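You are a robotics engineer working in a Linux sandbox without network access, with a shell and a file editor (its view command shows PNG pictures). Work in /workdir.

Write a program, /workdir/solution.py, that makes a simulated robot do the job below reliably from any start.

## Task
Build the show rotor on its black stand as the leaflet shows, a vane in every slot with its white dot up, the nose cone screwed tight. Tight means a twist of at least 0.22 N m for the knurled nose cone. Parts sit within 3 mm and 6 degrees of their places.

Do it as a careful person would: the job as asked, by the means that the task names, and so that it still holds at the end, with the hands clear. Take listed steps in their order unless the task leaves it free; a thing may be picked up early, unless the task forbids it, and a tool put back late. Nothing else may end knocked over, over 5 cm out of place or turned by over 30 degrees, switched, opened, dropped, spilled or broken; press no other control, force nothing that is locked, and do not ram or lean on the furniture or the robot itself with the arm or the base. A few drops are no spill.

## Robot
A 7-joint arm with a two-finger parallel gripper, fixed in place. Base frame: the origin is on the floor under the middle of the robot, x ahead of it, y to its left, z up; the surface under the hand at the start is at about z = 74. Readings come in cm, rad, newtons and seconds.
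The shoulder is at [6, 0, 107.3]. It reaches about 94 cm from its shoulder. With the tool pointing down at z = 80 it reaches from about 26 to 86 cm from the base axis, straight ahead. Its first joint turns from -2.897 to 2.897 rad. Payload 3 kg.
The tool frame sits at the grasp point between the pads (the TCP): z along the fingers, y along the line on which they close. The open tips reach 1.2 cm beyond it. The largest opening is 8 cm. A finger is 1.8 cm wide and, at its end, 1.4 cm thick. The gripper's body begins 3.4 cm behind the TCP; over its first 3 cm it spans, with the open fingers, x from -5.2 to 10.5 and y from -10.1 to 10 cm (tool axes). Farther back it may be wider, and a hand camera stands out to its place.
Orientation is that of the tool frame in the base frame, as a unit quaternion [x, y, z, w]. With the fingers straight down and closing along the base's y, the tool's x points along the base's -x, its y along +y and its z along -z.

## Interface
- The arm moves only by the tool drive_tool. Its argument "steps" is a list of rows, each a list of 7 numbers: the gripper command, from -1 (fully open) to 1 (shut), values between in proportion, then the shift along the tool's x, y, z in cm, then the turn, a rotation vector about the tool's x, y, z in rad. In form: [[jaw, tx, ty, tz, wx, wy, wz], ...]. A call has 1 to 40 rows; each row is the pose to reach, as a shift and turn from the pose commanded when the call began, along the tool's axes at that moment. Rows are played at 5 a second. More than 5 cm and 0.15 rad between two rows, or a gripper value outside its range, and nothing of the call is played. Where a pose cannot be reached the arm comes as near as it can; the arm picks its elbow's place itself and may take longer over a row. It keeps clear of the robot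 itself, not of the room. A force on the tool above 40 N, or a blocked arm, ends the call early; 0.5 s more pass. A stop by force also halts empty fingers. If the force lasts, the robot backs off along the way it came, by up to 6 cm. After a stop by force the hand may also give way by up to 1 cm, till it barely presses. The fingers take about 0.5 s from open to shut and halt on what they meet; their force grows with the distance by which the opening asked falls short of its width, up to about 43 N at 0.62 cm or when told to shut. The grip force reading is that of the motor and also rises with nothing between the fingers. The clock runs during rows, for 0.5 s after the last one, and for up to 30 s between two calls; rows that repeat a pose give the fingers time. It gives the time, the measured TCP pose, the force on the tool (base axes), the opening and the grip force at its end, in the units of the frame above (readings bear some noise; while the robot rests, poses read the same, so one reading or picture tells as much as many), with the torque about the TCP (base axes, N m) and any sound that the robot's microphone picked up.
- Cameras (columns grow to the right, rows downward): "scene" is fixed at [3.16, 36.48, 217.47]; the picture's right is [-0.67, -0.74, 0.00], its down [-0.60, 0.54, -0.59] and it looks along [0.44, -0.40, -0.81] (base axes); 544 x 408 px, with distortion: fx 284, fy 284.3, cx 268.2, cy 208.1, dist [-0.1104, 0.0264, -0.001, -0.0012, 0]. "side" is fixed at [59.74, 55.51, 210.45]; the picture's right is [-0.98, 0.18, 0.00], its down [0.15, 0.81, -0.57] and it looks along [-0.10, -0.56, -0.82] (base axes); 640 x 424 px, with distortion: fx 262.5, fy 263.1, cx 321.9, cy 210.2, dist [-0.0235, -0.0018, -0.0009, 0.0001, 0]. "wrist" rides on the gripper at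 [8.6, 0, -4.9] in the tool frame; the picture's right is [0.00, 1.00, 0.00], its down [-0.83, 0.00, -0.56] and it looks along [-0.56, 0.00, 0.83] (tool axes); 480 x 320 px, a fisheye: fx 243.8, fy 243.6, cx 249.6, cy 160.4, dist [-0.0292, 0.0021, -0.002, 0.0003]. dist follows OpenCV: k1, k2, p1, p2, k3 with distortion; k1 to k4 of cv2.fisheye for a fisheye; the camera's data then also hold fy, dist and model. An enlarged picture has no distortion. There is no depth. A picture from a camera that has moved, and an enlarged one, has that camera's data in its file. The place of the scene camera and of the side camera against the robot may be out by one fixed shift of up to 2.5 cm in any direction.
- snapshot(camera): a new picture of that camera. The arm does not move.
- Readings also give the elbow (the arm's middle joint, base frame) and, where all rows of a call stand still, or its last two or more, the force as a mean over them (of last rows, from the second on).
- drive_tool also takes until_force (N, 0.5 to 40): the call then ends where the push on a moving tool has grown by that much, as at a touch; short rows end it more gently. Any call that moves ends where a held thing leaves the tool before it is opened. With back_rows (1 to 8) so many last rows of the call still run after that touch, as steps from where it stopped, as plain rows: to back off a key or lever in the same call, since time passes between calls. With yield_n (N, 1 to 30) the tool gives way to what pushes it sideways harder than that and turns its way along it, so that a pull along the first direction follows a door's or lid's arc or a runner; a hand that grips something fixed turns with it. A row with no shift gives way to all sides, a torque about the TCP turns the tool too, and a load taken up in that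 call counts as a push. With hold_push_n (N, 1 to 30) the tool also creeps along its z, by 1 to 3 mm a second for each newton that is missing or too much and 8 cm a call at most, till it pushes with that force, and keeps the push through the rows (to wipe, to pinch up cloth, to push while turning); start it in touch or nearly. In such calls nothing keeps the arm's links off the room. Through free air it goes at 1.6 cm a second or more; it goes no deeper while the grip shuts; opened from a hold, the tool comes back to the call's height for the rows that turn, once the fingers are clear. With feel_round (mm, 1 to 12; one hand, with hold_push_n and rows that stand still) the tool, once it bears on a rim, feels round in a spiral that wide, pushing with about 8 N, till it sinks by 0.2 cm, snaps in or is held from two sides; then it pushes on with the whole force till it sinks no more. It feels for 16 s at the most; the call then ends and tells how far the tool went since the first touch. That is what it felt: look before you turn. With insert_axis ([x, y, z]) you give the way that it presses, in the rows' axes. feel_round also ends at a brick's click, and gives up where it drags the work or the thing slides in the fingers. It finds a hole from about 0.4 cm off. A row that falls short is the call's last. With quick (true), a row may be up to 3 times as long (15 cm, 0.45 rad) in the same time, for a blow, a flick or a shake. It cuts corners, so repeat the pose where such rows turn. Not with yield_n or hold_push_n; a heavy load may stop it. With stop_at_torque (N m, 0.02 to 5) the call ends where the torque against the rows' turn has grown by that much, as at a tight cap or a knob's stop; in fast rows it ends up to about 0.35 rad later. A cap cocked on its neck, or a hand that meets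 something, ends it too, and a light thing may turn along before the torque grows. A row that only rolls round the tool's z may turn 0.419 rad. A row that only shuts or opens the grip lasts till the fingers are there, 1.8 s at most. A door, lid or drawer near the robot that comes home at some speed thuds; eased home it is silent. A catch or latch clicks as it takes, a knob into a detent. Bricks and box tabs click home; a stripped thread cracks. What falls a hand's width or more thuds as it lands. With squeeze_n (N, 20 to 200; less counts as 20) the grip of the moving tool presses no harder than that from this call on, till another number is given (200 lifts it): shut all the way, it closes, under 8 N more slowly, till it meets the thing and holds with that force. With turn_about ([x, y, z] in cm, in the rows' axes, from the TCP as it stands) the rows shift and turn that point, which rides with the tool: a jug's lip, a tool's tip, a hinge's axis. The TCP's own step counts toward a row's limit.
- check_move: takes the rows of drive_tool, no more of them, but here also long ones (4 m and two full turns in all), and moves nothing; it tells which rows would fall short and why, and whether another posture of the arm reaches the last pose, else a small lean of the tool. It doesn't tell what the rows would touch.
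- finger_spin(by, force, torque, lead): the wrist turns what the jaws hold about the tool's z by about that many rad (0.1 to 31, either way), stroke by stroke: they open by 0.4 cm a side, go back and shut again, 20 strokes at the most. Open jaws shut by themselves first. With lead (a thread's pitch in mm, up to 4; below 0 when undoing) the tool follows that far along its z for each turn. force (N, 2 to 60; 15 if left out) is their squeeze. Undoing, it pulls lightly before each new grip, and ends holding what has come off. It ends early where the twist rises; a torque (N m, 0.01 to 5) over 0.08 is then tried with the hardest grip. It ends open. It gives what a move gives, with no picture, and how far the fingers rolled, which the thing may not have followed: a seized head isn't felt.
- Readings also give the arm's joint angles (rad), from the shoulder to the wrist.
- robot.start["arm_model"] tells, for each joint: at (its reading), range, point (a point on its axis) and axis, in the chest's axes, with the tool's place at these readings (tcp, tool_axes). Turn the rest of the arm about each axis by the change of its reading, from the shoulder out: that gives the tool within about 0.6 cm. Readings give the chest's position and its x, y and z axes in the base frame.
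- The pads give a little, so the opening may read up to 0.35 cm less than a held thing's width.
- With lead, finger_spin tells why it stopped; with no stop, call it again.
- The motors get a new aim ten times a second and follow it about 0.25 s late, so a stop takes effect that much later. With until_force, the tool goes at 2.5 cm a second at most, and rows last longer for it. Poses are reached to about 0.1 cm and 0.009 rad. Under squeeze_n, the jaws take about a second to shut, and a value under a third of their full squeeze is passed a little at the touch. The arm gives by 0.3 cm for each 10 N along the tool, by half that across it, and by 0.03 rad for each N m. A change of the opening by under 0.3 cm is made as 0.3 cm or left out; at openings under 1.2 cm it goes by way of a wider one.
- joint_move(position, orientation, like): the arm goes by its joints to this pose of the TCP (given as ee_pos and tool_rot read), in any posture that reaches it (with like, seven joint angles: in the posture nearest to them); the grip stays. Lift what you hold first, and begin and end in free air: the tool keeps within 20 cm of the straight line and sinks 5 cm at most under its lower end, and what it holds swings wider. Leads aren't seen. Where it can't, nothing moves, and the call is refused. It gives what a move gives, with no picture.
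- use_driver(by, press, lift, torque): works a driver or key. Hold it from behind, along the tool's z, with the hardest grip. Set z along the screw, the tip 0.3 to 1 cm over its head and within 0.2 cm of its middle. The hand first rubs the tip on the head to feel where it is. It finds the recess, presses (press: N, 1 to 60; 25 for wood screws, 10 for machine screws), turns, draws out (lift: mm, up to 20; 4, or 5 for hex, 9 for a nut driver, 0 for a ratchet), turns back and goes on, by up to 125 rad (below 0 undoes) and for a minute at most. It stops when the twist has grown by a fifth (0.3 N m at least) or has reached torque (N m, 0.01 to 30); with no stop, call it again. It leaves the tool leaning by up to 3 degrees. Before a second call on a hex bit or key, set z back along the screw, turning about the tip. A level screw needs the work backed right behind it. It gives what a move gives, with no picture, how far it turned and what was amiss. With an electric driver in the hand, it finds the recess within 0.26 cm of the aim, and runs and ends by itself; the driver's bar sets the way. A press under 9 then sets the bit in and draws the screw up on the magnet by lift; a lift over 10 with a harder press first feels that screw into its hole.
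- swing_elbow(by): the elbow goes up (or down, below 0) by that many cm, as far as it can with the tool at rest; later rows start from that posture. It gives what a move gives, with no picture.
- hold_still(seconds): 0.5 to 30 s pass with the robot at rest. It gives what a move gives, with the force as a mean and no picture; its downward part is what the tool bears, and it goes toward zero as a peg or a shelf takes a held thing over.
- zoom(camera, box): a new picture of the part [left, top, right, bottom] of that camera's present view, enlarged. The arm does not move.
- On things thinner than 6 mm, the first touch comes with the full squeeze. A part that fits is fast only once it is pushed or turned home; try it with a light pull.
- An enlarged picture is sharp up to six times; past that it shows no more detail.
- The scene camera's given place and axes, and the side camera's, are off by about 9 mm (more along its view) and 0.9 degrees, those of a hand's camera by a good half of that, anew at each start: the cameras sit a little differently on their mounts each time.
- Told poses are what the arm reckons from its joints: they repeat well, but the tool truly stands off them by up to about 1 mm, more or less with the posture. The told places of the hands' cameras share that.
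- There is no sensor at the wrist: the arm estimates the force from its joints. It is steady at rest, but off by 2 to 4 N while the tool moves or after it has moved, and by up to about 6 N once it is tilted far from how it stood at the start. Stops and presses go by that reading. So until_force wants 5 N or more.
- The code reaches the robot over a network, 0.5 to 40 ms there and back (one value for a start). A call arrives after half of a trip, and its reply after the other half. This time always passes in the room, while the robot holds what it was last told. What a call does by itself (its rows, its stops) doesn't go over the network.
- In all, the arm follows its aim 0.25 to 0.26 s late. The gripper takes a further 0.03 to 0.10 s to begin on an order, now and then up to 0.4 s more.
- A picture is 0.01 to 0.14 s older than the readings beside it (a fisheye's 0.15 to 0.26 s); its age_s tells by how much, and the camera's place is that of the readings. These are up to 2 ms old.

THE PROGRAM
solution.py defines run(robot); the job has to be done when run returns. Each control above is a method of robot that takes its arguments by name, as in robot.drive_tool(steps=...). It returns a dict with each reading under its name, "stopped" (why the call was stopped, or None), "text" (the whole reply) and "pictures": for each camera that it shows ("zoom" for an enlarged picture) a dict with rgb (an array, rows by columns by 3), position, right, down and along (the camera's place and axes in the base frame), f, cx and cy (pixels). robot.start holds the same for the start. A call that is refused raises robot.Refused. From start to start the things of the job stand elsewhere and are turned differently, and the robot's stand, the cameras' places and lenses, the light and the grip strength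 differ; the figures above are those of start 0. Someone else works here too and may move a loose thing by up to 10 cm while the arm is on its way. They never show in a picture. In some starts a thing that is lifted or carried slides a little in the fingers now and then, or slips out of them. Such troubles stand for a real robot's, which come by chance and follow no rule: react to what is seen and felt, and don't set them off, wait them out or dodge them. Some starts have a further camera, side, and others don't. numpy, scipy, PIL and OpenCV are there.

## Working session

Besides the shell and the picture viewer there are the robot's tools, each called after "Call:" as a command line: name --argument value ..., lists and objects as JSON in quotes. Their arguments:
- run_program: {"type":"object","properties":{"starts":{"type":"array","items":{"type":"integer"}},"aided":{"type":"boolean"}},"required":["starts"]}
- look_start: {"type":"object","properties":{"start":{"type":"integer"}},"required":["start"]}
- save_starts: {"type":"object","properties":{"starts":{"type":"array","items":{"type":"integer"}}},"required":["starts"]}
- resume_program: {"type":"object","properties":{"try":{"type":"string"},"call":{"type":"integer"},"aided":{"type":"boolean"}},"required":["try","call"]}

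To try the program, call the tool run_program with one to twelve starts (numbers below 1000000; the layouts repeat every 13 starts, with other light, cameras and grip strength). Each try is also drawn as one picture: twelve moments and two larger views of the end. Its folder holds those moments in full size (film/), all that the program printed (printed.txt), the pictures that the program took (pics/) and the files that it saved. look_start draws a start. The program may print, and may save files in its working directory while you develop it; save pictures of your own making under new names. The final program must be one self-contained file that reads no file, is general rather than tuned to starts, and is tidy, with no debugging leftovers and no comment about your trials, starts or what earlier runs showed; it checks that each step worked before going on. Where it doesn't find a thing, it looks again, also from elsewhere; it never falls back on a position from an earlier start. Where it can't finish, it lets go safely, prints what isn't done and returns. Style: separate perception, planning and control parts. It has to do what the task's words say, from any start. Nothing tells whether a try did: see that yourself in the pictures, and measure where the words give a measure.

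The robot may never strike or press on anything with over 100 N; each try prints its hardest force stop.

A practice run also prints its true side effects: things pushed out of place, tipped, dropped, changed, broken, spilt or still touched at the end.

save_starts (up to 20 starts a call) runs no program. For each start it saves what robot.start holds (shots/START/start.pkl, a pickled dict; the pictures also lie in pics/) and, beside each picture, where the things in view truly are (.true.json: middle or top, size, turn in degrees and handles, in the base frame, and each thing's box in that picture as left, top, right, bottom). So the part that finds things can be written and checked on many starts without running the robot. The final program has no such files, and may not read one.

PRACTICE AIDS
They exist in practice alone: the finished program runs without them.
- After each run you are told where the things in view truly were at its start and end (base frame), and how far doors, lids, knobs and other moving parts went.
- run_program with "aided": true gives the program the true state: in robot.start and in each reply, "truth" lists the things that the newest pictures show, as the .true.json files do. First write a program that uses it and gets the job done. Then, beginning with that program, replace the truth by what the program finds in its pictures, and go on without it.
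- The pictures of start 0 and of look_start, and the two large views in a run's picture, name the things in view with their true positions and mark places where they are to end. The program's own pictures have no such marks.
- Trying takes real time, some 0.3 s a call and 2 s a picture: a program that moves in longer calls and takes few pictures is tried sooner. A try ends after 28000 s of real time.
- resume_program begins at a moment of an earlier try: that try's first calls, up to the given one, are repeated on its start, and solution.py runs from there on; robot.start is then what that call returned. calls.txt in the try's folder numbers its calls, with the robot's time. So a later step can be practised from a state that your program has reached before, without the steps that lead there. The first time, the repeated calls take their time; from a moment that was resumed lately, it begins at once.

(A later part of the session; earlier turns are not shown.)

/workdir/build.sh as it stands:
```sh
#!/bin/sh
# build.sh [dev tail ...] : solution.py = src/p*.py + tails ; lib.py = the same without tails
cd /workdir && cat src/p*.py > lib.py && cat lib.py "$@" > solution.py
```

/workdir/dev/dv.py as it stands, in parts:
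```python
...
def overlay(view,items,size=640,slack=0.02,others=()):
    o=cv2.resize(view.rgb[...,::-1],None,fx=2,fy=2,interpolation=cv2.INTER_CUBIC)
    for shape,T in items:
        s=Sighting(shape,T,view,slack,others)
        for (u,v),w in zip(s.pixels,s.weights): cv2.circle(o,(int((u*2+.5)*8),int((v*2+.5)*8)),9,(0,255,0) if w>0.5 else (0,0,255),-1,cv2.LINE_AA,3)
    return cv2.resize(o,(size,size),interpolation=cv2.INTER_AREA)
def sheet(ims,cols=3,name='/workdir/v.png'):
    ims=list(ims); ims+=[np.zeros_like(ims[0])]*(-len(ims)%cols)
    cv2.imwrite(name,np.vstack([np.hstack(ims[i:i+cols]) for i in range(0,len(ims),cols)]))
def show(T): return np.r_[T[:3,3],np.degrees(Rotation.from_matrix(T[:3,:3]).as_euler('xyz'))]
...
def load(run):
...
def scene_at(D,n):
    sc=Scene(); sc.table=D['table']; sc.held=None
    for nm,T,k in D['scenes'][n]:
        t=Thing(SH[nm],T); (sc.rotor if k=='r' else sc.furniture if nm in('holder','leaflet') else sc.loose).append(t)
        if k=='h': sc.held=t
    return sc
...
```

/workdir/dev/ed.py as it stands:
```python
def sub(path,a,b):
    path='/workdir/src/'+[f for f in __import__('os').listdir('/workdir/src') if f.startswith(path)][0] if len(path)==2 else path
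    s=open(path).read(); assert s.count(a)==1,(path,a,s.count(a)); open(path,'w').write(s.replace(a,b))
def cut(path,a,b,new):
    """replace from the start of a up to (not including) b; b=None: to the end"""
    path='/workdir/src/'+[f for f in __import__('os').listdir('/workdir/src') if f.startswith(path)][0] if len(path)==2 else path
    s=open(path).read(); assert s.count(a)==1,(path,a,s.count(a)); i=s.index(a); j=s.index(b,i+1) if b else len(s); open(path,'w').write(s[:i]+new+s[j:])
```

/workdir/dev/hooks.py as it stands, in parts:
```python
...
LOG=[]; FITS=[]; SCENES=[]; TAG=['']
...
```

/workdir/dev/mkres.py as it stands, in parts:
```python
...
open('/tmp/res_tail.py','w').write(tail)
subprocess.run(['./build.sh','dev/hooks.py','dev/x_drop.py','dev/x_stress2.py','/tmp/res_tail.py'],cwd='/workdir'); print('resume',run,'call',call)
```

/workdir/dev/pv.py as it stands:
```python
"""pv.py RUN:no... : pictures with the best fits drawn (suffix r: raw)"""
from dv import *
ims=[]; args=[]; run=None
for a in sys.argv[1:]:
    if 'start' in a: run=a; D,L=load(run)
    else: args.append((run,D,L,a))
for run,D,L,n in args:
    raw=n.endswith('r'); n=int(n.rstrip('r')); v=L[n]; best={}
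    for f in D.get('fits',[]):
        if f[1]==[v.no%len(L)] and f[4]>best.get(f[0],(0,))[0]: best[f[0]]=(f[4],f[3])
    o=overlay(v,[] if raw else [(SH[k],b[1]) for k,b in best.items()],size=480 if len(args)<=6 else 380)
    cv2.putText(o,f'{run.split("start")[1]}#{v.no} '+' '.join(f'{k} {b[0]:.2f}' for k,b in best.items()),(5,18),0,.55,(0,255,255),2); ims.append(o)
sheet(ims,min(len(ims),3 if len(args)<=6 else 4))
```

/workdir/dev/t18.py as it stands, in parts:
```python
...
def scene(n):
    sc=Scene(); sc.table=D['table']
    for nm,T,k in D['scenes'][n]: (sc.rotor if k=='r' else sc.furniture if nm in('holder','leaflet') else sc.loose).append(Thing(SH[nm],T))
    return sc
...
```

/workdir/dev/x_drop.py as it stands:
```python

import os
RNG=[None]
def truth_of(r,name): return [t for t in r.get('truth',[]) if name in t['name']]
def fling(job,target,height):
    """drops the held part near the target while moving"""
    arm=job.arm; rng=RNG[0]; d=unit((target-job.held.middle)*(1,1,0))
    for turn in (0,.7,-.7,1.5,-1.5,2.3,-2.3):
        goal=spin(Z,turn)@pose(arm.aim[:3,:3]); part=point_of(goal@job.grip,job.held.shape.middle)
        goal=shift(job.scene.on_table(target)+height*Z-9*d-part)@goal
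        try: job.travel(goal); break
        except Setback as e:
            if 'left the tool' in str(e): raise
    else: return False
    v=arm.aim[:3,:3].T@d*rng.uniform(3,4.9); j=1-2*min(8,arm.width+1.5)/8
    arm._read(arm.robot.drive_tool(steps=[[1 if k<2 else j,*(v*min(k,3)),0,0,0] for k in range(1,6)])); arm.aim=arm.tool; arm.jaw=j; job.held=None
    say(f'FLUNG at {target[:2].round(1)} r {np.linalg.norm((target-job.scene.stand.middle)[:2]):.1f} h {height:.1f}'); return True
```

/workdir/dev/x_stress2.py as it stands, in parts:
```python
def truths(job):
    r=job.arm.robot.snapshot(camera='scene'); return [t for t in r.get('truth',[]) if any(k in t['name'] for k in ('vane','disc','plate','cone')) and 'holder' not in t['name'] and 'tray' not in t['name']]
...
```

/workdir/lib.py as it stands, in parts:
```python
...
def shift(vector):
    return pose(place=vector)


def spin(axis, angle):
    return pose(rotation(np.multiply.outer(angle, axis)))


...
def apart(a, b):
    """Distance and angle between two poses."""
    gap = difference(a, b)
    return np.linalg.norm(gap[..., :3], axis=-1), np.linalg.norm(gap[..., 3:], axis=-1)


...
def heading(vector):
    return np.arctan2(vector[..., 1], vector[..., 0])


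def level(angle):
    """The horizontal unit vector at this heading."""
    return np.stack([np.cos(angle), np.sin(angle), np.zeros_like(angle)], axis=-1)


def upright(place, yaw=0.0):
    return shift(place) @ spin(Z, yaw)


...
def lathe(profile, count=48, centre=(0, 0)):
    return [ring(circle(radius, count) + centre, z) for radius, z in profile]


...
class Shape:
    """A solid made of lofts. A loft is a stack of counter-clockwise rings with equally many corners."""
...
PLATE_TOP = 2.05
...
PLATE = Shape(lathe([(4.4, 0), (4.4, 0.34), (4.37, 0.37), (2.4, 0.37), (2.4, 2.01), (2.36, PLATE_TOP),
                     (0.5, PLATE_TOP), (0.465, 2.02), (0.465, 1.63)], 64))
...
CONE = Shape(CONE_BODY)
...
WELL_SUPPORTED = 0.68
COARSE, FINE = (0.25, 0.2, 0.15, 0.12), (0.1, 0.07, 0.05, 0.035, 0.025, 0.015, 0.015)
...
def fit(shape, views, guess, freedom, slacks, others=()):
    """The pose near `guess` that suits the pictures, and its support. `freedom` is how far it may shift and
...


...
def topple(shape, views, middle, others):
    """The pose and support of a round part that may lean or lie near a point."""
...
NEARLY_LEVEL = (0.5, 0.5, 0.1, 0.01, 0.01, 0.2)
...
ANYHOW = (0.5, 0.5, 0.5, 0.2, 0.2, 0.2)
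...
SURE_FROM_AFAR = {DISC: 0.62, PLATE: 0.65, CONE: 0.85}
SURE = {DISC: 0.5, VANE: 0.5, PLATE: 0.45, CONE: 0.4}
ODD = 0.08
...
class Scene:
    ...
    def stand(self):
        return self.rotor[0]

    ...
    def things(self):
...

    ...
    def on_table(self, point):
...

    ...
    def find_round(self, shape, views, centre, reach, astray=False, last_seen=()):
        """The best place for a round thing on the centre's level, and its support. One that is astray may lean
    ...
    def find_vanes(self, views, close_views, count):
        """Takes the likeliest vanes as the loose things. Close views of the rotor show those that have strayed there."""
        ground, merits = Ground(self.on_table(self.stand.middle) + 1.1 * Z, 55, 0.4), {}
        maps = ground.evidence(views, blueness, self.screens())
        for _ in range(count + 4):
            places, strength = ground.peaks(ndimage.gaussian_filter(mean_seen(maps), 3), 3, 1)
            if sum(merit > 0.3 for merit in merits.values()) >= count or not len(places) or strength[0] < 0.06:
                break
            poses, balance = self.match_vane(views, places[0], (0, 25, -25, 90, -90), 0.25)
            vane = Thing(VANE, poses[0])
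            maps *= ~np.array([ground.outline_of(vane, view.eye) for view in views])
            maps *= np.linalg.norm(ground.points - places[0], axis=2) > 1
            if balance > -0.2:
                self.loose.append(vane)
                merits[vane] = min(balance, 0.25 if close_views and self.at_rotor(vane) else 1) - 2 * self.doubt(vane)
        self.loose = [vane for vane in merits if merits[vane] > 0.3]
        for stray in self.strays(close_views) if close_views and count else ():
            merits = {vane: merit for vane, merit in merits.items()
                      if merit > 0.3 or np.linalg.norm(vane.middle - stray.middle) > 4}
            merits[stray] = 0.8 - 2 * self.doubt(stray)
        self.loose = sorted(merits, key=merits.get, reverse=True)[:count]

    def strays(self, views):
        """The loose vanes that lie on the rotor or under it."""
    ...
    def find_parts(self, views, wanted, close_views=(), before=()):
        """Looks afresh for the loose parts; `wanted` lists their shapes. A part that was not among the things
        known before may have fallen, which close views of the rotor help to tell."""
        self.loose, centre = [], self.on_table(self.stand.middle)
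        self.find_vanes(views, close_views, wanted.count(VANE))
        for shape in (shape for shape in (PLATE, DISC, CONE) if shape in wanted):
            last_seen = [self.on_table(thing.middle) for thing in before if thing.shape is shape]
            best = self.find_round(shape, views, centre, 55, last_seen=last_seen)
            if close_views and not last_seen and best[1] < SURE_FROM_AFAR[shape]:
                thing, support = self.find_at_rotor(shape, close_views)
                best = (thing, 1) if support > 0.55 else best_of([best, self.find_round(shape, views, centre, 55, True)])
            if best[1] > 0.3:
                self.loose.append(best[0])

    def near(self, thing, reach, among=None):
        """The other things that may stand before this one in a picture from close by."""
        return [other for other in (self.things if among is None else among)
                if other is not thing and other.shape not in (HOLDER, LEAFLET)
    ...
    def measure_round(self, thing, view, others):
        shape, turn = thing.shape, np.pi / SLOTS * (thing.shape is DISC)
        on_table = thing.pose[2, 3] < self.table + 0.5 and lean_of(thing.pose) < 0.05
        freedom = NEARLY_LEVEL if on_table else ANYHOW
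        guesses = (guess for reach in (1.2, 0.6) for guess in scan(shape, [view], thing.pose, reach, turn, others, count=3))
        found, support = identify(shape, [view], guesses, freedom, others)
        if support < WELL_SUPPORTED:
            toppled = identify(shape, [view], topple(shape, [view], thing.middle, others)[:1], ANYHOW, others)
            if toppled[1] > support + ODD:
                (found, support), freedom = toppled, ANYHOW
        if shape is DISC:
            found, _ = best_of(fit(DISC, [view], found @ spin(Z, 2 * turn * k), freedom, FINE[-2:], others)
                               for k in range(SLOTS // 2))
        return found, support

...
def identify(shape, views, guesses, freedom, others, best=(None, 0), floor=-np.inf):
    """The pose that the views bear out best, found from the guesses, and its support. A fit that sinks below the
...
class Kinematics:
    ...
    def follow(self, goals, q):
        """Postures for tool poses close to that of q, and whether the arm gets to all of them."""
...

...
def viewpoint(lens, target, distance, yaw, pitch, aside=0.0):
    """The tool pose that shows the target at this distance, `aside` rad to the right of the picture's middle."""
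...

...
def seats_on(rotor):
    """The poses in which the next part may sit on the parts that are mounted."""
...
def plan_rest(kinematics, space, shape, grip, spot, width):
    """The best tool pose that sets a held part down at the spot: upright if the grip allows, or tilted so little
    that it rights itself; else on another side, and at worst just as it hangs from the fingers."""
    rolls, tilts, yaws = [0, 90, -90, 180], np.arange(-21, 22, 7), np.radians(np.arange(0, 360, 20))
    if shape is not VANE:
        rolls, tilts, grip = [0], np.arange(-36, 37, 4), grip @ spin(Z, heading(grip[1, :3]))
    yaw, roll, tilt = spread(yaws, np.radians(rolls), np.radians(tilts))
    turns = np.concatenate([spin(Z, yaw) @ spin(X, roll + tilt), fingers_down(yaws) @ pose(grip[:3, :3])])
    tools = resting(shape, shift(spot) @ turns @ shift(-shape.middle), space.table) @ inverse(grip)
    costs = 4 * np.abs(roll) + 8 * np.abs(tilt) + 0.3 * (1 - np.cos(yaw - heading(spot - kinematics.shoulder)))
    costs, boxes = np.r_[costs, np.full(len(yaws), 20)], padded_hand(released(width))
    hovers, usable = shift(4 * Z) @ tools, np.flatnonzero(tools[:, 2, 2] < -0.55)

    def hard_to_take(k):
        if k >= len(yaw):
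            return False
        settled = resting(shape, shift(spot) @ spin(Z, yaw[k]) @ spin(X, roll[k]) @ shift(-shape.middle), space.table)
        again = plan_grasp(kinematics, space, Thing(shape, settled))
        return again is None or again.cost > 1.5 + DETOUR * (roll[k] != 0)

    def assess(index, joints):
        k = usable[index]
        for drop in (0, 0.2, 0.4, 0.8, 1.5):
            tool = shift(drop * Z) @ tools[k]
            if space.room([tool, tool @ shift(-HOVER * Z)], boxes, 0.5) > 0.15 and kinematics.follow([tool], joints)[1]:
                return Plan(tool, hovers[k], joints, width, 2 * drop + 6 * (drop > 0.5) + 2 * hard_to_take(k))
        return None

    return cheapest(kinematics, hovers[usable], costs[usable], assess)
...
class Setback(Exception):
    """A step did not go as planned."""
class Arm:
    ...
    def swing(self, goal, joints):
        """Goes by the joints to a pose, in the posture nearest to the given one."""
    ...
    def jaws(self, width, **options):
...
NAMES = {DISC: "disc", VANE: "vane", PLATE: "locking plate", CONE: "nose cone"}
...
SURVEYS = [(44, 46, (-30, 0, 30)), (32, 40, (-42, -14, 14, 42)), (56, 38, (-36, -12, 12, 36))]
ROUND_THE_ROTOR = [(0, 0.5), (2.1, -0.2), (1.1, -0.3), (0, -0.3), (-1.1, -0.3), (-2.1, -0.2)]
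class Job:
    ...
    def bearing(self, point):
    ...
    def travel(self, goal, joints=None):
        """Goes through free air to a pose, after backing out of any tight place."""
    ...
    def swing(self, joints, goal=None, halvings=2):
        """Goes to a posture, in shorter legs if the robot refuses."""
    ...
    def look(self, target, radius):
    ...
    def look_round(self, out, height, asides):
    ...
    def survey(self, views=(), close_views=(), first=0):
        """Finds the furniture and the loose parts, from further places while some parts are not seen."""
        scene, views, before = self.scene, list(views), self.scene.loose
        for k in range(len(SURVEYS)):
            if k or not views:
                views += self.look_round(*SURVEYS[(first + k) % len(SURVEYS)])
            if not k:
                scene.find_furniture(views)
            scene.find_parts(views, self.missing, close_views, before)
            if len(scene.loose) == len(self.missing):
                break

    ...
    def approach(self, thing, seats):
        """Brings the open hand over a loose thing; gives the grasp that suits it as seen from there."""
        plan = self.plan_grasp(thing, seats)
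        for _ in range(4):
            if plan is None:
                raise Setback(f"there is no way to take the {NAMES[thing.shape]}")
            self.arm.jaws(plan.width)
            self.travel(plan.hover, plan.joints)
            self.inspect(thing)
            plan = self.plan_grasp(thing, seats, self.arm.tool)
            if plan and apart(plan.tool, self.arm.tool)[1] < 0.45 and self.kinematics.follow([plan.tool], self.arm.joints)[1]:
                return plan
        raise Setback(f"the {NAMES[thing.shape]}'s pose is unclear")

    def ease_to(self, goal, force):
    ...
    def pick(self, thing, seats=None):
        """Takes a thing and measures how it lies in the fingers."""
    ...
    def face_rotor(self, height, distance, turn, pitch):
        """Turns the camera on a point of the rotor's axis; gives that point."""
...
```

```bash
cd /workdir && cp -r src src_bak_1000 && PYTHONPATH=dev:$PYTHONPATH python3 - <<'EOF'
from ed import *
sub('p5','''        rolls, tilts, grip = [0], np.arange(-36, 37, 4), grip @ spin(Z, heading(grip[1, :3]))
''','''        rolls, tilts = [0, 99, -99] if shape is CONE else [0], np.arange(-36, 37, 4)
        grip = grip @ spin(Z, heading(grip[1, :3]))
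''')
sub('p7','''            if plan and apart(plan.tool, self.arm.tool)[1] < 0.45 and self.kinematics.follow([plan.tool], self.arm.joints)[1]:
                return plan
        raise Setback(f"the {NAMES[thing.shape]}'s pose is unclear")
''','''            if plan and self.within_a_line(plan):
                return plan
        raise Setback(f"the {NAMES[thing.shape]}'s pose is unclear")

    def within_a_line(self, plan):
        """Whether the arm can go on to a plan's pose without a new swing."""
        distance, angle = apart(plan.hover, self.arm.tool)
        return angle < 0.45 and (distance < 0.5 and angle < 0.05 or self.kinematics.follow([plan.tool], self.arm.joints)[1])
''')
sub('p4','''        """Takes the likeliest vanes as the loose things. Close views of the rotor show those that have strayed there."""''',
'''        """Takes the likeliest vanes as the loose things, and tells whether all are clearly seen. Close views of the
        rotor show those that have strayed there."""''')
sub('p4','''        self.loose = sorted(merits, key=merits.get, reverse=True)[:count]
''','''        self.loose = sorted(merits, key=merits.get, reverse=True)[:count]
        return sum(merit > 0.2 for merit in merits.values()) >= count
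''')
sub('p4','''        """Looks afresh for the loose parts; `wanted` lists their shapes. A part that was not among the things
        known before may have fallen, which close views of the rotor help to tell."""
        self.loose, centre = [], self.on_table(self.stand.middle)
        self.find_vanes(views, close_views, wanted.count(VANE))
''','''        """Looks afresh for the loose parts whose shapes are wanted, and tells whether all are clearly seen. A part
        that was not among the things known before may have fallen, which close views of the rotor help to tell."""
        self.loose, centre = [], self.on_table(self.stand.middle)
        clear = self.find_vanes(views, close_views, wanted.count(VANE))
''')
sub('p4','''                self.loose.append(best[0])

''','''                self.loose.append(best[0])
            clear = clear and best[1] > CLEARLY_SEEN[shape]
        return clear

''')
sub('p4','''SURE = {DISC''','''CLEARLY_SEEN = {DISC: 0.5, PLATE: 0.5, CONE: 0.72}
SURE = {DISC''')
sub('p7','''            scene.find_parts(views, self.missing, close_views, before)
            if len(scene.loose) == len(self.missing):
                break''','''            if scene.find_parts(views, self.missing, close_views, before):
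                break''')
sub('p4','''        found, support = identify(shape, [view], guesses, freedom, others)
        if support < WELL_SUPPORTED:
            toppled = identify(shape, [view], topple(shape, [view], thing.middle, others)[:1], ANYHOW, others)
''','''        found, support = identify(shape, [view], guesses, freedom, others, floor=self.table)
        if support < WELL_SUPPORTED:
            guesses = topple(shape, [view], thing.middle, others)[:1]
            toppled = identify(shape, [view], guesses, ANYHOW, others, floor=self.table)
''')
EOF
./build.sh; cat > dev/t47.py <<'EOF'
"""scores of the parts in first surveys"""
from dv import *
import re,glob
for run in sys.argv[1:]:
    D,L=load(run); n=int(re.findall(r'survey #(\d+)',open(f'runs/{run}/dev.txt').read())[0]); sc=scene_at(D,n+1); V=[L[k] for k in range(2,6)]
    sc.loose=[]; c=sc.find_vanes(V,(),10); out=f'{run} vanes {c}'
    for sh in (PLATE,DISC,CONE):
        t,s=sc.find_round(sh,V,sc.on_table(sc.stand.middle),55); sc.loose.append(t); out+=f' {NAMES[sh]} {s:.2f}'
    print(out,flush=True)
EOF
python3 dev/t47.py 015_start{14..22} > /tmp/a.txt & python3 dev/t47.py 015_start{23..25} 021_start{26..31} > /tmp/b.txt; wait; cat /tmp/a.txt /tmp/b.txt
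```

```text
015_start14 vanes True plate 0.73 disc 0.76 cone 0.77
015_start15 vanes True plate 0.71 disc 0.70 cone 0.81
015_start16 vanes True plate 0.84 disc 0.75 cone 0.68
015_start17 vanes True plate 0.73 disc 0.69 cone 0.62
015_start18 vanes True plate 0.76 disc 0.67 cone 0.71
015_start19 vanes True plate 0.79 disc 0.76 cone 0.78
015_start20 vanes True plate 0.68 disc 0.76 cone 0.77
015_start21 vanes True plate 0.78 disc 0.70 cone 0.80
015_start22 vanes True plate 0.77 disc 0.74 cone 0.83
015_start23 vanes True plate 0.83 disc 0.71 cone 0.78
015_start24 vanes True plate 0.76 disc 0.79 cone 0.76
015_start25 vanes True plate 0.79 disc 0.75 cone 0.79
021_start26 vanes True plate 0.75 disc 0.75 cone 0.76
021_start27 vanes True plate 0.72 disc 0.73 cone 0.71
021_start28 vanes True plate 0.80 disc 0.72 cone 0.73
021_start29 vanes True plate 0.84 disc 0.73 cone 0.77
021_start30 vanes True plate 0.84 disc 0.73 cone 0.93
021_start31 vanes True plate 0.75 disc 0.67 cone 0.74
```

```bash
cd /workdir; python3 dev/mkres.py 021_start30 12 "{PLATE:[('f',9,14,0),('f',11,14,0),('f',6,14.5,0),('f',3,14.5,0),('f',12.5,13,0),('f',8,14.5,0)],CONE:[('f',8,15,0),('f',11,14,0)]}" 2
```

```text
resume 021_start30 call 322
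```

Call:
resume_program --try "021_start30" --call 322 --aided true

```text
start 30: the program ran to its end; ended at 2366 s after 596 calls; force stops 0; side effects: none; picture: runs/024_start30/film.png
truly, at the start (base frame, cm): slotted rotor disc middle [49.8, 55.3, 76.1], turned 172.0 degrees; locking plate middle [55.8, 35.1, 75.0], turned -88.0 degrees; rotor vane middle [74.4, 39.2, 75.2], turned 80.0 degrees; rotor vane middle [74.7, 25.6, 75.2], turned -112.0 degrees; rotor vane middle [75.5, 55.9, 75.2], turned 66.0 degrees; rotor vane middle [65.2, 36.8, 75.6], turned -52.0 degrees; rotor vane middle [63.4, 24.6, 75.2], turned 129.0 degrees; rotor vane middle [73.6, 1.4, 75.2], turned -137.0 degrees; rotor vane middle [66.5, -15.4, 75.2], turned -101.0 degrees; rotor vane middle [55.2, 0.7, 75.2], turned -57.0 degrees; rotor vane middle [60.9, -4.9, 75.4], turned 100.0 degrees; rotor vane middle [75.1, 10.9, 75.2], turned -87.0 degrees; knurled nose cone middle [47.5, 22.1, 76.1], turned -129.0 degrees
truly, at the end (base frame, cm): slotted rotor disc middle [57.5, 21.0, 81.1], turned 91.0 degrees; locking plate middle [63.6, 27.0, 75.0], turned 0.0 degrees; rotor vane middle [57.3, 27.6, 80.3], turned 91.0 degrees; rotor vane middle [61.5, 15.7, 80.3], turned -53.0 degrees; rotor vane middle [53.7, 15.6, 80.3], turned -125.0 degrees; rotor vane middle [57.6, 14.4, 80.3], turned -89.0 degrees; rotor vane middle [61.3, 26.4, 80.3], turned 55.0 degrees; rotor vane middle [53.5, 26.2, 80.3], turned 127.0 degrees; rotor vane middle [51.3, 18.8, 80.3], turned -161.0 degrees; rotor vane middle [63.7, 23.2, 80.3], turned 19.0 degrees; rotor vane middle [51.1, 22.9, 80.4], turned 163.0 degrees; rotor vane middle [63.8, 19.1, 80.3], turned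 -17.0 degrees; knurled nose cone middle [36.5, 24.2, 76.1], turned 150.0 degrees
Setback: flung.
Setback: no part can be taken.
Setback: the locking plate was not found.
Setback: the locking plate was not found.
Setback: the locking plate was not found.
Setback: the locking plate was not found.
Setback: the locking plate was not found.
Setback: the locking plate was not found.
Setback: the locking plate was not found.
Setback: the locking plate was not found.
Setback: the locking plate was not found.
Setback: the locking plate was not found.
Setback: the locking plate was not found.
Setback: the locking plate was not found.
Gave up: the same step failed again and again. Not done: mounting the locking plate, mounting the nose cone, tightening the nose cone.
```

```bash
cd /workdir; cut -c1-150 runs/024_start30/dev.txt | grep -v "viewpoint is out\|MOUNTED 13 NO"
```

```text
[441]  #0 inspect plate True 55.88 35.13 73.83 -0.1 -0.3 -1.6 sup 0.81
[451]  #1 grip -0.05 0.02 1.91 0.0 -11.6 -102.5 w 4.78 sup 0.81 z 7.45
[455] FLUNG at [65. 26.] r 9.0 h 14.0
[455] !! #1 flung <advance mount lower carry> 0.81
[461]  #2 MOUNTED 12 NO sup 0.30>0.32(13)
[571] survey #23 p(64,28) c(37,24) l(89,22) h(66,41) h(66,2)
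[571]   truth locking plate [63.6 27.  75. ] tilt 180 yaw 0.0 r 8.5 err 1.1
[571]   no grasp plate 64.26 27.81 73.85 0.0 0.0 3.3
[571] !! #23 no part can be taken <persist advance make_room choose> 
[604]  #24 MOUNTED 12 NO sup 0.36>0.37(13)
[722] survey #46 c(36,24) l(89,22) h(66,41) h(66,2)
[722]   truth locking plate [63.6 27.  75. ] tilt 180 yaw 0.0 r 8.5 err 99.0
[722] !! #46 the locking plate was not found <persist advance mount fetch> 
[756]  #47 MOUNTED 12 NO sup 0.36>0.37(13)
[868] survey #69 c(36,24) l(89,23) h(66,41) h(66,2)
[868]   truth locking plate [63.6 27.  75. ] tilt 180 yaw 0.0 r 8.5 err 99.0
[868] !! #69 the locking plate was not found <persist advance mount fetch> 
[902]  #70 MOUNTED 12 NO sup 0.32>0.34(13)
[1010] survey #91 c(37,24) l(89,23) h(66,41) h(66,2)
[1010]   truth locking plate [63.6 27.  75. ] tilt 180 yaw 0.0 r 8.5 err 99.0
[1010] !! #91 the locking plate was not found <persist advance mount fetch> 
[1044]  #92 MOUNTED 12 NO sup 0.30>0.35(13)
[1162] survey #114 c(36,24) l(89,23) h(66,41) h(66,2)
[1162]   truth locking plate [63.6 27.  75. ] tilt 180 yaw 0.0 r 8.5 err 99.0
[1162] !! #114 the locking plate was not found <persist advance mount fetch> 
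[1196]  #115 MOUNTED 12 NO sup 0.34>0.39(13)
[1306] survey #137 c(36,24) l(89,22) h(66,41) h(66,2)
[1306]   truth locking plate [63.6 27.  75. ] tilt 180 yaw 0.0 r 8.5 err 99.0
[1306] !! #137 the locking plate was not found <persist advance mount fetch> 
[1340]  #138 MOUNTED 12 NO sup 0.30>0.34(13)
[1450] survey #159 c(37,24) l(89,22) h(66,41) h(66,2)
[1450]   truth locking plate [63.6 27.  75. ] tilt 180 yaw 0.0 r 8.5 err 99.0
[1450] !! #159 the locking plate was not found <persist advance mount fetch> 
[1484]  #160 MOUNTED 12 NO sup 0.35>0.40(13)
[1605] survey #182 c(36,24) l(89,22) h(66,41) h(66,2)
[1605]   truth locking plate [63.6 27.  75. ] tilt 180 yaw 0.0 r 8.5 err 99.0
[1605] !! #182 the locking plate was not found <persist advance mount fetch> 
[1638]  #183 MOUNTED 12 NO sup 0.37>0.39(13)
[1749] survey #205 c(36,24) l(89,22) h(66,41) h(66,2)
[1749]   truth locking plate [63.6 27.  75. ] tilt 180 yaw 0.0 r 8.5 err 99.0
[1749] !! #205 the locking plate was not found <persist advance mount fetch> 
[1783]  #206 MOUNTED 12 NO sup 0.38>0.39(13)
[1893] survey #227 c(36,24) l(89,23) h(66,41) h(66,2)
[1893]   truth locking plate [63.6 27.  75. ] tilt 180 yaw 0.0 r 8.5 err 99.0
[1893] !! #227 the locking plate was not found <persist advance mount fetch> 
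[1926]  #228 MOUNTED 12 NO sup 0.30>0.35(13)
[2046] survey #250 c(36,24) l(89,22) h(66,41) h(66,2)
[2046]   truth locking plate [63.6 27.  75. ] tilt 180 yaw 0.0 r 8.5 err 99.0
[2046] !! #250 the locking plate was not found <persist advance mount fetch> 
[2081]  #251 MOUNTED 12 NO sup 0.37>0.39(13)
[2191] survey #273 c(36,24) l(89,22) h(66,41) h(66,2)
[2191]   truth locking plate [63.6 27.  75. ] tilt 180 yaw 0.0 r 8.5 err 99.0
[2191] !! #273 the locking plate was not found <persist advance mount fetch> 
[2225]  #274 MOUNTED 12 NO sup 0.34>0.35(13)
[2332] survey #295 c(36,24) l(89,22) h(66,41) h(66,2)
[2332]   truth locking plate [63.6 27.  75. ] tilt 180 yaw 0.0 r 8.5 err 99.0
[2332] !! #295 the locking plate was not found <persist advance mount fetch> 
[2332] !! #295 the same step failed again and again <run run build persist> 
```

```bash
cd /workdir && python3 dev/pv.py 024_start30 3r 4r 5r 6r 7r 8r
```

```text
(no output)
```

View /workdir/v.png

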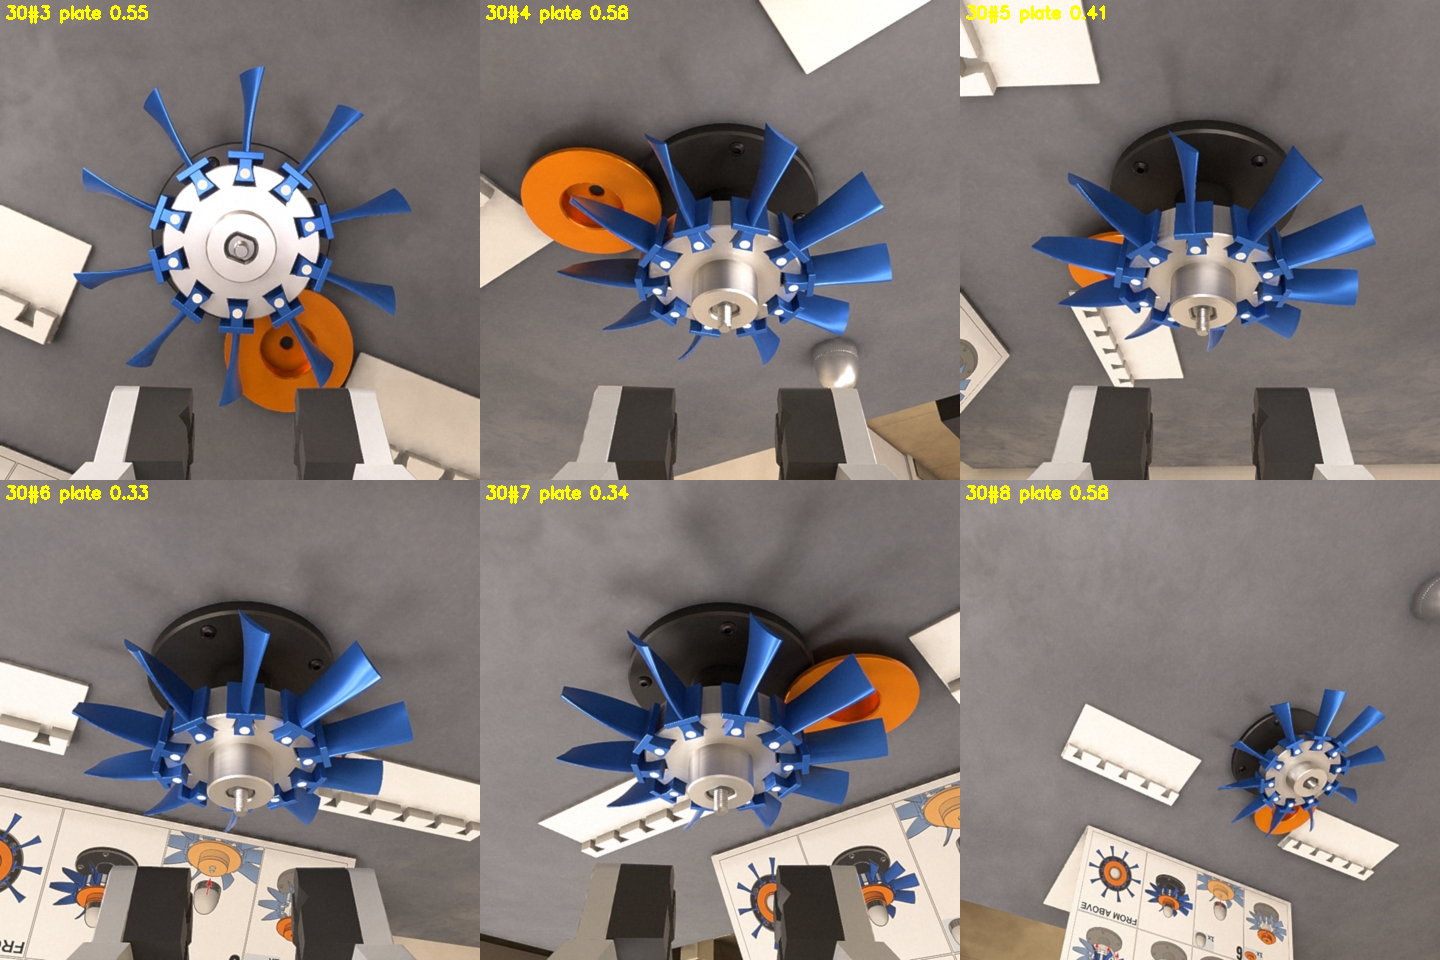

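```bash
cd /workdir && cat > dev/x_plate.py <<'EOF'

def run(robot):
    job=Job(robot); rng=RNG[0]=np.random.default_rng(SEED); TR=[]; sc=job.scene; st=sc.stand.middle
    try:
        for k in range(8):
            thing=next(t for t in sc.loose if t.shape is PLATE)
            job.pick(thing,seats_on(sc.rotor)); r=rng.uniform(4,15); away=heading(thing.middle-st)+rng.normal()*.3
            thing.pose=upright(st+40*level(away))
            if not fling(job,st+r*level(away),rng.uniform(13,14.3)): print('no fling'); break
            robot.hold_still(seconds=2); t=[x for x in truths(job) if 'plate' in x['name']]
            for _ in range(2):
                if not t: job.face_rotor(4,33,2.1*_,0.5-.7*_); t=truth_of(robot.snapshot(camera='wrist'),'locking plate')
            t=t[0]; c=np.array(t['centre']); rr=np.linalg.norm((c-st)[:2])
            print('drop at r %.1f ->'%r,c,'r %.1f'%rr,'tilt',t['tilt'],'yaw',t['yaw'])
            if k==0 and SEED==0: print(t)
            thing.pose=upright(c-PLATE.middle)
            if t['tilt']>3 or rr<11.5:
                n0=len(LOG)
                for side,pitch in ROUND_THE_ROTOR:
                    with suppress(Setback): job.look(job.face_rotor(4,33,side,pitch),14)
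                n1=len(LOG); job.look_round(*SURVEYS[0]); n2=len(LOG)
                for turn,pitch in ((0,0.1),(1.5,.3),(-1.5,0.3)):
                    with suppress(Setback): job.travel(viewpoint(job.lens,c,19,job.bearing(c)+np.pi+turn,pitch)); job.look(c,5.3)
                TR.append((t,n0,n1,n2,len(LOG)))
                if t['tilt']>30 or rr<10 and c[2]<79: break
    except Setback as e: print('setback',e)
    finally:
        pickle.dump(dict(log=LOG,fits=FITS,scenes=SCENES,mount=job.lens.mount,cast=job.lens.cast,table=job.scene.table,start={k:v for k,v in robot.start.items() if k!='pictures'},truth=TR),open('log.pkl','wb'))
EOF
sed -i "s#'/tmp/res_tail.py'\],cwd#'/tmp/res_tail.py',*sys.argv[5:]],cwd#" dev/mkres.py && python3 dev/mkres.py 021_start30 12 "{}" 0 dev/x_plate.py
```

```text
resume 021_start30 call 322
```

Call:
resume_program --try "021_start30" --call 322 --aided true

```text
start 30: the program ran to its end; ended at 491 s after 40 calls; force stops 0; side effects: none; picture: runs/025_start30/film.png
truly, at the start (base frame, cm): slotted rotor disc middle [49.8, 55.3, 76.1], turned 172.0 degrees; locking plate middle [55.8, 35.1, 75.0], turned -88.0 degrees; rotor vane middle [74.4, 39.2, 75.2], turned 80.0 degrees; rotor vane middle [74.7, 25.6, 75.2], turned -112.0 degrees; rotor vane middle [75.5, 55.9, 75.2], turned 66.0 degrees; rotor vane middle [65.2, 36.8, 75.6], turned -52.0 degrees; rotor vane middle [63.4, 24.6, 75.2], turned 129.0 degrees; rotor vane middle [73.6, 1.4, 75.2], turned -137.0 degrees; rotor vane middle [66.5, -15.4, 75.2], turned -101.0 degrees; rotor vane middle [55.2, 0.7, 75.2], turned -57.0 degrees; rotor vane middle [60.9, -4.9, 75.4], turned 100.0 degrees; rotor vane middle [75.1, 10.9, 75.2],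 turned -87.0 degrees; knurled nose cone middle [47.5, 22.1, 76.1], turned -129.0 degrees
truly, at the end (base frame, cm): slotted rotor disc middle [57.5, 21.0, 81.1], turned 91.0 degrees; locking plate middle [55.4, 37.3, 75.0], turned -87.0 degrees; rotor vane middle [57.3, 27.6, 80.3], turned 91.0 degrees; rotor vane middle [61.5, 15.7, 80.3], turned -53.0 degrees; rotor vane middle [53.7, 15.6, 80.3], turned -125.0 degrees; rotor vane middle [57.6, 14.4, 80.3], turned -89.0 degrees; rotor vane middle [61.3, 26.4, 80.3], turned 55.0 degrees; rotor vane middle [53.5, 26.2, 80.3], turned 127.0 degrees; rotor vane middle [51.2, 18.8, 80.3], turned -161.0 degrees; rotor vane middle [63.7, 23.2, 80.3], turned 19.0 degrees; rotor vane middle [51.1, 22.9, 80.4], turned 163.0 degrees; rotor vane middle [63.8, 19.1, 80.3], turned -17.0 degrees; knurled nose cone middle [36.5, 24.2, 76.1], turned 150.0 degrees; vane holder middle [66.1, 41.4, 74.7], turned -90.0 degrees; show rotor leaflet middle [88.5, 22.3, 87.3], turned -91.0 degrees; vane holder middle [65.9, 2.4, 74.7], turned -92.0 degrees
drop at r 11.0 -> [57.2 36.8 75. ] r 15.8 tilt 0 yaw -88.0
{'name': 'locking plate', 'centre': [57.2, 36.8, 75.0], 'size': [8.6, 8.6, 2.1], 'yaw': -88.0, 'tilt': 0, 'foot_top_z': [74.0, 76.1]}
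drop at r 12.9 -> [55.2 37.  75. ] r 16.1 tilt 0 yaw -88.0
setback the arm did not arrive (stopped in row 5: the held thing left the tool)
```

```bash
cd /workdir && PYTHONPATH=dev:$PYTHONPATH python3 - <<'EOF'
s=open('dev/x_plate.py').read()
s=s.replace('''            job.pick(thing,seats_on(sc.rotor)); r=rng.uniform(4,15); away=heading(thing.middle-st)+rng.normal()*.3
            thing.pose=upright(st+40*level(away))
            if not fling(job,st+r*level(away),rng.uniform(13,14.3)): print('no fling'); break
''','''            try:
                job.pick(thing,seats_on(sc.rotor)); r=rng.uniform(4,13.5); away=heading(thing.middle-st)+rng.normal()*.3
                thing.pose=upright(st+40*level(away))
                if not fling(job,st+r*level(away),rng.uniform(13,14.3)): print('no fling'); break
            except Setback as e:
                print('setback',e); r=-1; job.held=None; job.arm.jaws(2)
                if 'left the tool' not in str(e): break
''').replace('range(8)','range(14)').replace("            if k==0 and SEED==0: print(t)\n","")
open('dev/x_plate.py','w').write(s)
EOF
python3 dev/mkres.py 021_start30 12 "{}" 1 dev/x_plate.py
```

```text
resume 021_start30 call 322
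```

Call:
resume_program --try "021_start30" --call 322 --aided true

```text
start 30: the program ran to its end; ended at 488 s after 42 calls; force stops 0; side effects: none; picture: runs/026_start30/film.png
truly, at the start (base frame, cm): slotted rotor disc middle [49.8, 55.3, 76.1], turned 172.0 degrees; locking plate middle [55.8, 35.1, 75.0], turned -88.0 degrees; rotor vane middle [74.4, 39.2, 75.2], turned 80.0 degrees; rotor vane middle [74.7, 25.6, 75.2], turned -112.0 degrees; rotor vane middle [75.5, 55.9, 75.2], turned 66.0 degrees; rotor vane middle [65.2, 36.8, 75.6], turned -52.0 degrees; rotor vane middle [63.4, 24.6, 75.2], turned 129.0 degrees; rotor vane middle [73.6, 1.4, 75.2], turned -137.0 degrees; rotor vane middle [66.5, -15.4, 75.2], turned -101.0 degrees; rotor vane middle [55.2, 0.7, 75.2], turned -57.0 degrees; rotor vane middle [60.9, -4.9, 75.4], turned 100.0 degrees; rotor vane middle [75.1, 10.9, 75.2], turned -87.0 degrees; knurled nose cone middle [47.5, 22.1, 76.1], turned -129.0 degrees
truly, at the end (base frame, cm): slotted rotor disc middle [57.5, 21.0, 81.1], turned 91.0 degrees; locking plate middle [51.8, 39.6, 75.0], turned 117.0 degrees; rotor vane middle [57.4, 27.6, 80.3], turned 91.0 degrees; rotor vane middle [61.5, 15.7, 80.3], turned -53.0 degrees; rotor vane middle [53.7, 15.6, 80.3], turned -125.0 degrees; rotor vane middle [57.6, 14.4, 80.3], turned -89.0 degrees; rotor vane middle [61.3, 26.4, 80.3], turned 55.0 degrees; rotor vane middle [53.5, 26.3, 80.2], turned 127.0 degrees; rotor vane middle [51.2, 18.8, 80.3], turned -161.0 degrees; rotor vane middle [63.7, 23.2, 80.3], turned 19.0 degrees; rotor vane middle [51.1, 22.9, 80.4], turned 163.0 degrees; rotor vane middle [63.8, 19.1, 80.3], turned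 -17.0 degrees; knurled nose cone middle [36.5, 24.2, 76.1], turned 150.0 degrees; vane holder middle [66.1, 41.4, 74.7], turned -90.0 degrees; show rotor leaflet middle [88.5, 22.3, 87.3], turned -91.0 degrees; vane holder middle [65.9, 2.4, 74.7], turned -92.0 degrees
drop at r 8.9 -> [51.8 39.6 75. ] r 19.4 tilt 180 yaw 117.0
```

```bash
cd /workdir && python3 dev/mkres.py 021_start30 12 "{}" 2 dev/x_plate.py
```

```text
resume 021_start30 call 322
```

Call:
resume_program --try "021_start30" --call 322 --aided true

```text
start 30: the program ran to its end; ended at 554 s after 90 calls; force stops 0; side effects: none; picture: runs/027_start30/film.png
truly, at the start (base frame, cm): slotted rotor disc middle [49.8, 55.3, 76.1], turned 172.0 degrees; locking plate middle [55.8, 35.1, 75.0], turned -88.0 degrees; rotor vane middle [74.4, 39.2, 75.2], turned 80.0 degrees; rotor vane middle [74.7, 25.6, 75.2], turned -112.0 degrees; rotor vane middle [75.5, 55.9, 75.2], turned 66.0 degrees; rotor vane middle [65.2, 36.8, 75.6], turned -52.0 degrees; rotor vane middle [63.4, 24.6, 75.2], turned 129.0 degrees; rotor vane middle [73.6, 1.4, 75.2], turned -137.0 degrees; rotor vane middle [66.5, -15.4, 75.2], turned -101.0 degrees; rotor vane middle [55.2, 0.7, 75.2], turned -57.0 degrees; rotor vane middle [60.9, -4.9, 75.4], turned 100.0 degrees; rotor vane middle [75.1, 10.9, 75.2], turned -87.0 degrees; knurled nose cone middle [47.5, 22.1, 76.1], turned -129.0 degrees
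truly, at the end (base frame, cm): slotted rotor disc middle [57.5, 21.0, 81.1], turned 91.0 degrees; locking plate middle [58.3, 38.4, 75.0], turned -27.0 degrees; rotor vane middle [57.4, 27.6, 80.2], turned 91.0 degrees; rotor vane middle [61.5, 15.7, 80.3], turned -53.0 degrees; rotor vane middle [53.7, 15.6, 80.3], turned -125.0 degrees; rotor vane middle [57.6, 14.4, 80.3], turned -89.0 degrees; rotor vane middle [61.3, 26.4, 80.3], turned 55.0 degrees; rotor vane middle [53.5, 26.3, 80.3], turned 127.0 degrees; rotor vane middle [51.2, 18.8, 80.3], turned -161.0 degrees; rotor vane middle [63.7, 23.1, 80.3], turned 19.0 degrees; rotor vane middle [51.2, 22.9, 80.4], turned 163.0 degrees; rotor vane middle [63.8, 19.0, 80.3], turned -17.0 degrees; knurled nose cone middle [36.5, 24.2, 76.1], turned 150.0 degrees; vane holder middle [66.1, 41.4, 74.7], turned -90.0 degrees; show rotor leaflet middle [88.5, 22.3, 87.3], turned -91.0 degrees; vane holder middle [65.9, 2.4, 74.7], turned -92.0 degrees
drop at r 6.5 -> [60.7 48.  75.3] r 27.2 tilt 4 yaw -89.0
drop at r 9.7 -> [52.8 35.6 75. ] r 15.3 tilt 0 yaw -89.0
drop at r 6.6 -> [58.3 38.4 75. ] r 17.4 tilt 180 yaw -27.0
```

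```bash
cd /workdir && python3 dev/mkres.py 021_start30 12 "{}" 3 dev/x_plate.py
```

```text
resume 021_start30 call 322
```

Call:
resume_program --try "021_start30" --call 322 --aided true

```text
start 30: the program ran to its end; ended at 488 s after 42 calls; force stops 0; side effects: none; picture: runs/028_start30/film.png
truly, at the start (base frame, cm): slotted rotor disc middle [49.8, 55.3, 76.1], turned 172.0 degrees; locking plate middle [55.8, 35.1, 75.0], turned -88.0 degrees; rotor vane middle [74.4, 39.2, 75.2], turned 80.0 degrees; rotor vane middle [74.7, 25.6, 75.2], turned -112.0 degrees; rotor vane middle [75.5, 55.9, 75.2], turned 66.0 degrees; rotor vane middle [65.2, 36.8, 75.6], turned -52.0 degrees; rotor vane middle [63.4, 24.6, 75.2], turned 129.0 degrees; rotor vane middle [73.6, 1.4, 75.2], turned -137.0 degrees; rotor vane middle [66.5, -15.4, 75.2], turned -101.0 degrees; rotor vane middle [55.2, 0.7, 75.2], turned -57.0 degrees; rotor vane middle [60.9, -4.9, 75.4], turned 100.0 degrees; rotor vane middle [75.1, 10.9, 75.2], turned -87.0 degrees; knurled nose cone middle [47.5, 22.1, 76.1], turned -129.0 degrees
truly, at the end (base frame, cm): slotted rotor disc middle [57.5, 21.0, 81.1], turned 91.0 degrees; locking plate middle [62.9, 29.2, 75.0], turned -5.0 degrees; rotor vane middle [57.4, 27.6, 80.3], turned 91.0 degrees; rotor vane middle [61.5, 15.7, 80.3], turned -53.0 degrees; rotor vane middle [53.7, 15.6, 80.3], turned -125.0 degrees; rotor vane middle [57.6, 14.4, 80.3], turned -89.0 degrees; rotor vane middle [61.3, 26.4, 80.2], turned 55.0 degrees; rotor vane middle [53.5, 26.3, 80.3], turned 127.0 degrees; rotor vane middle [51.2, 18.8, 80.3], turned -161.0 degrees; rotor vane middle [63.7, 23.1, 80.3], turned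 19.0 degrees; rotor vane middle [51.1, 22.9, 80.4], turned 163.0 degrees; rotor vane middle [63.8, 19.1, 80.3], turned -17.0 degrees; knurled nose cone middle [36.5, 24.2, 76.1], turned 150.0 degrees; vane holder middle [66.1, 41.4, 74.7], turned -90.0 degrees; show rotor leaflet middle [88.5, 22.3, 87.3], turned -91.0 degrees; vane holder middle [65.9, 2.4, 74.7], turned -92.0 degrees
drop at r 4.8 -> [62.9 29.2 75. ] r 9.8 tilt 180 yaw -5.0
```

```bash
cd /workdir && cat > dev/t48.py <<'EOF'
from dv import *
def plate(ri,depth,ro=4.4): return Shape(lathe([(0.465,depth+.3),(0.465,depth),(ri,depth),(ri,0),(ro,0),(ro,0.34),(ro-.03,0.37),(2.4,0.37),(2.4,2.01),(2.36,PLATE_TOP),(0.5,PLATE_TOP),(0.465,2.02),(0.465,depth+.35)],64))
ims=[]
for run in ('026_start30','027_start30'):
    D,L=load(run); t,n0,n1,n2,n3=D['truth'][-1]; V=[L[k] for k in range(n2,n3)]; g=shift(np.array(t['centre']))@spin(X,np.pi)@shift(-PLATE.middle)
    for ri in (1.88,1.92,1.96,2.0,2.04,2.08):
        print(run,ri,[ '%.3f'%fit(plate(ri,d),V,g,NEARLY_LEVEL,COARSE+FINE)[1] for d in (1.5,1.63,1.75)])
    S=plate(1.98,1.63); T,s=fit(S,V,g,NEARLY_LEVEL,COARSE+FINE); print(show(T),s); ims+=[overlay(v,[(S,T)],size=480) for v in V]
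sheet(ims,3)
EOF
python3 dev/t48.py
```

```text
026_start30 1.88 ['0.498', '0.504', '0.487']
026_start30 1.92 ['0.570', '0.563', '0.542']
026_start30 1.96 ['0.584', '0.569', '0.541']
026_start30 2.0 ['0.515', '0.533', '0.507']
026_start30 2.04 ['0.533', '0.563', '0.549']
026_start30 2.08 ['0.520', '0.536', '0.534']
[ 51.755  39.639  75.987 178.74    0.265  -0.22 ] 0.5517234772392671
027_start30 1.88 ['0.450', '0.446', '0.439']
027_start30 1.92 ['0.424', '0.425', '0.421']
027_start30 1.96 ['0.470', '0.453', '0.453']
027_start30 2.0 ['0.476', '0.475', '0.460']
027_start30 2.04 ['0.439', '0.459', '0.447']
027_start30 2.08 ['0.397', '0.421', '0.433']
[  58.357   38.327   76.085 -179.203    1.227    0.659] 0.4656016586295513
```

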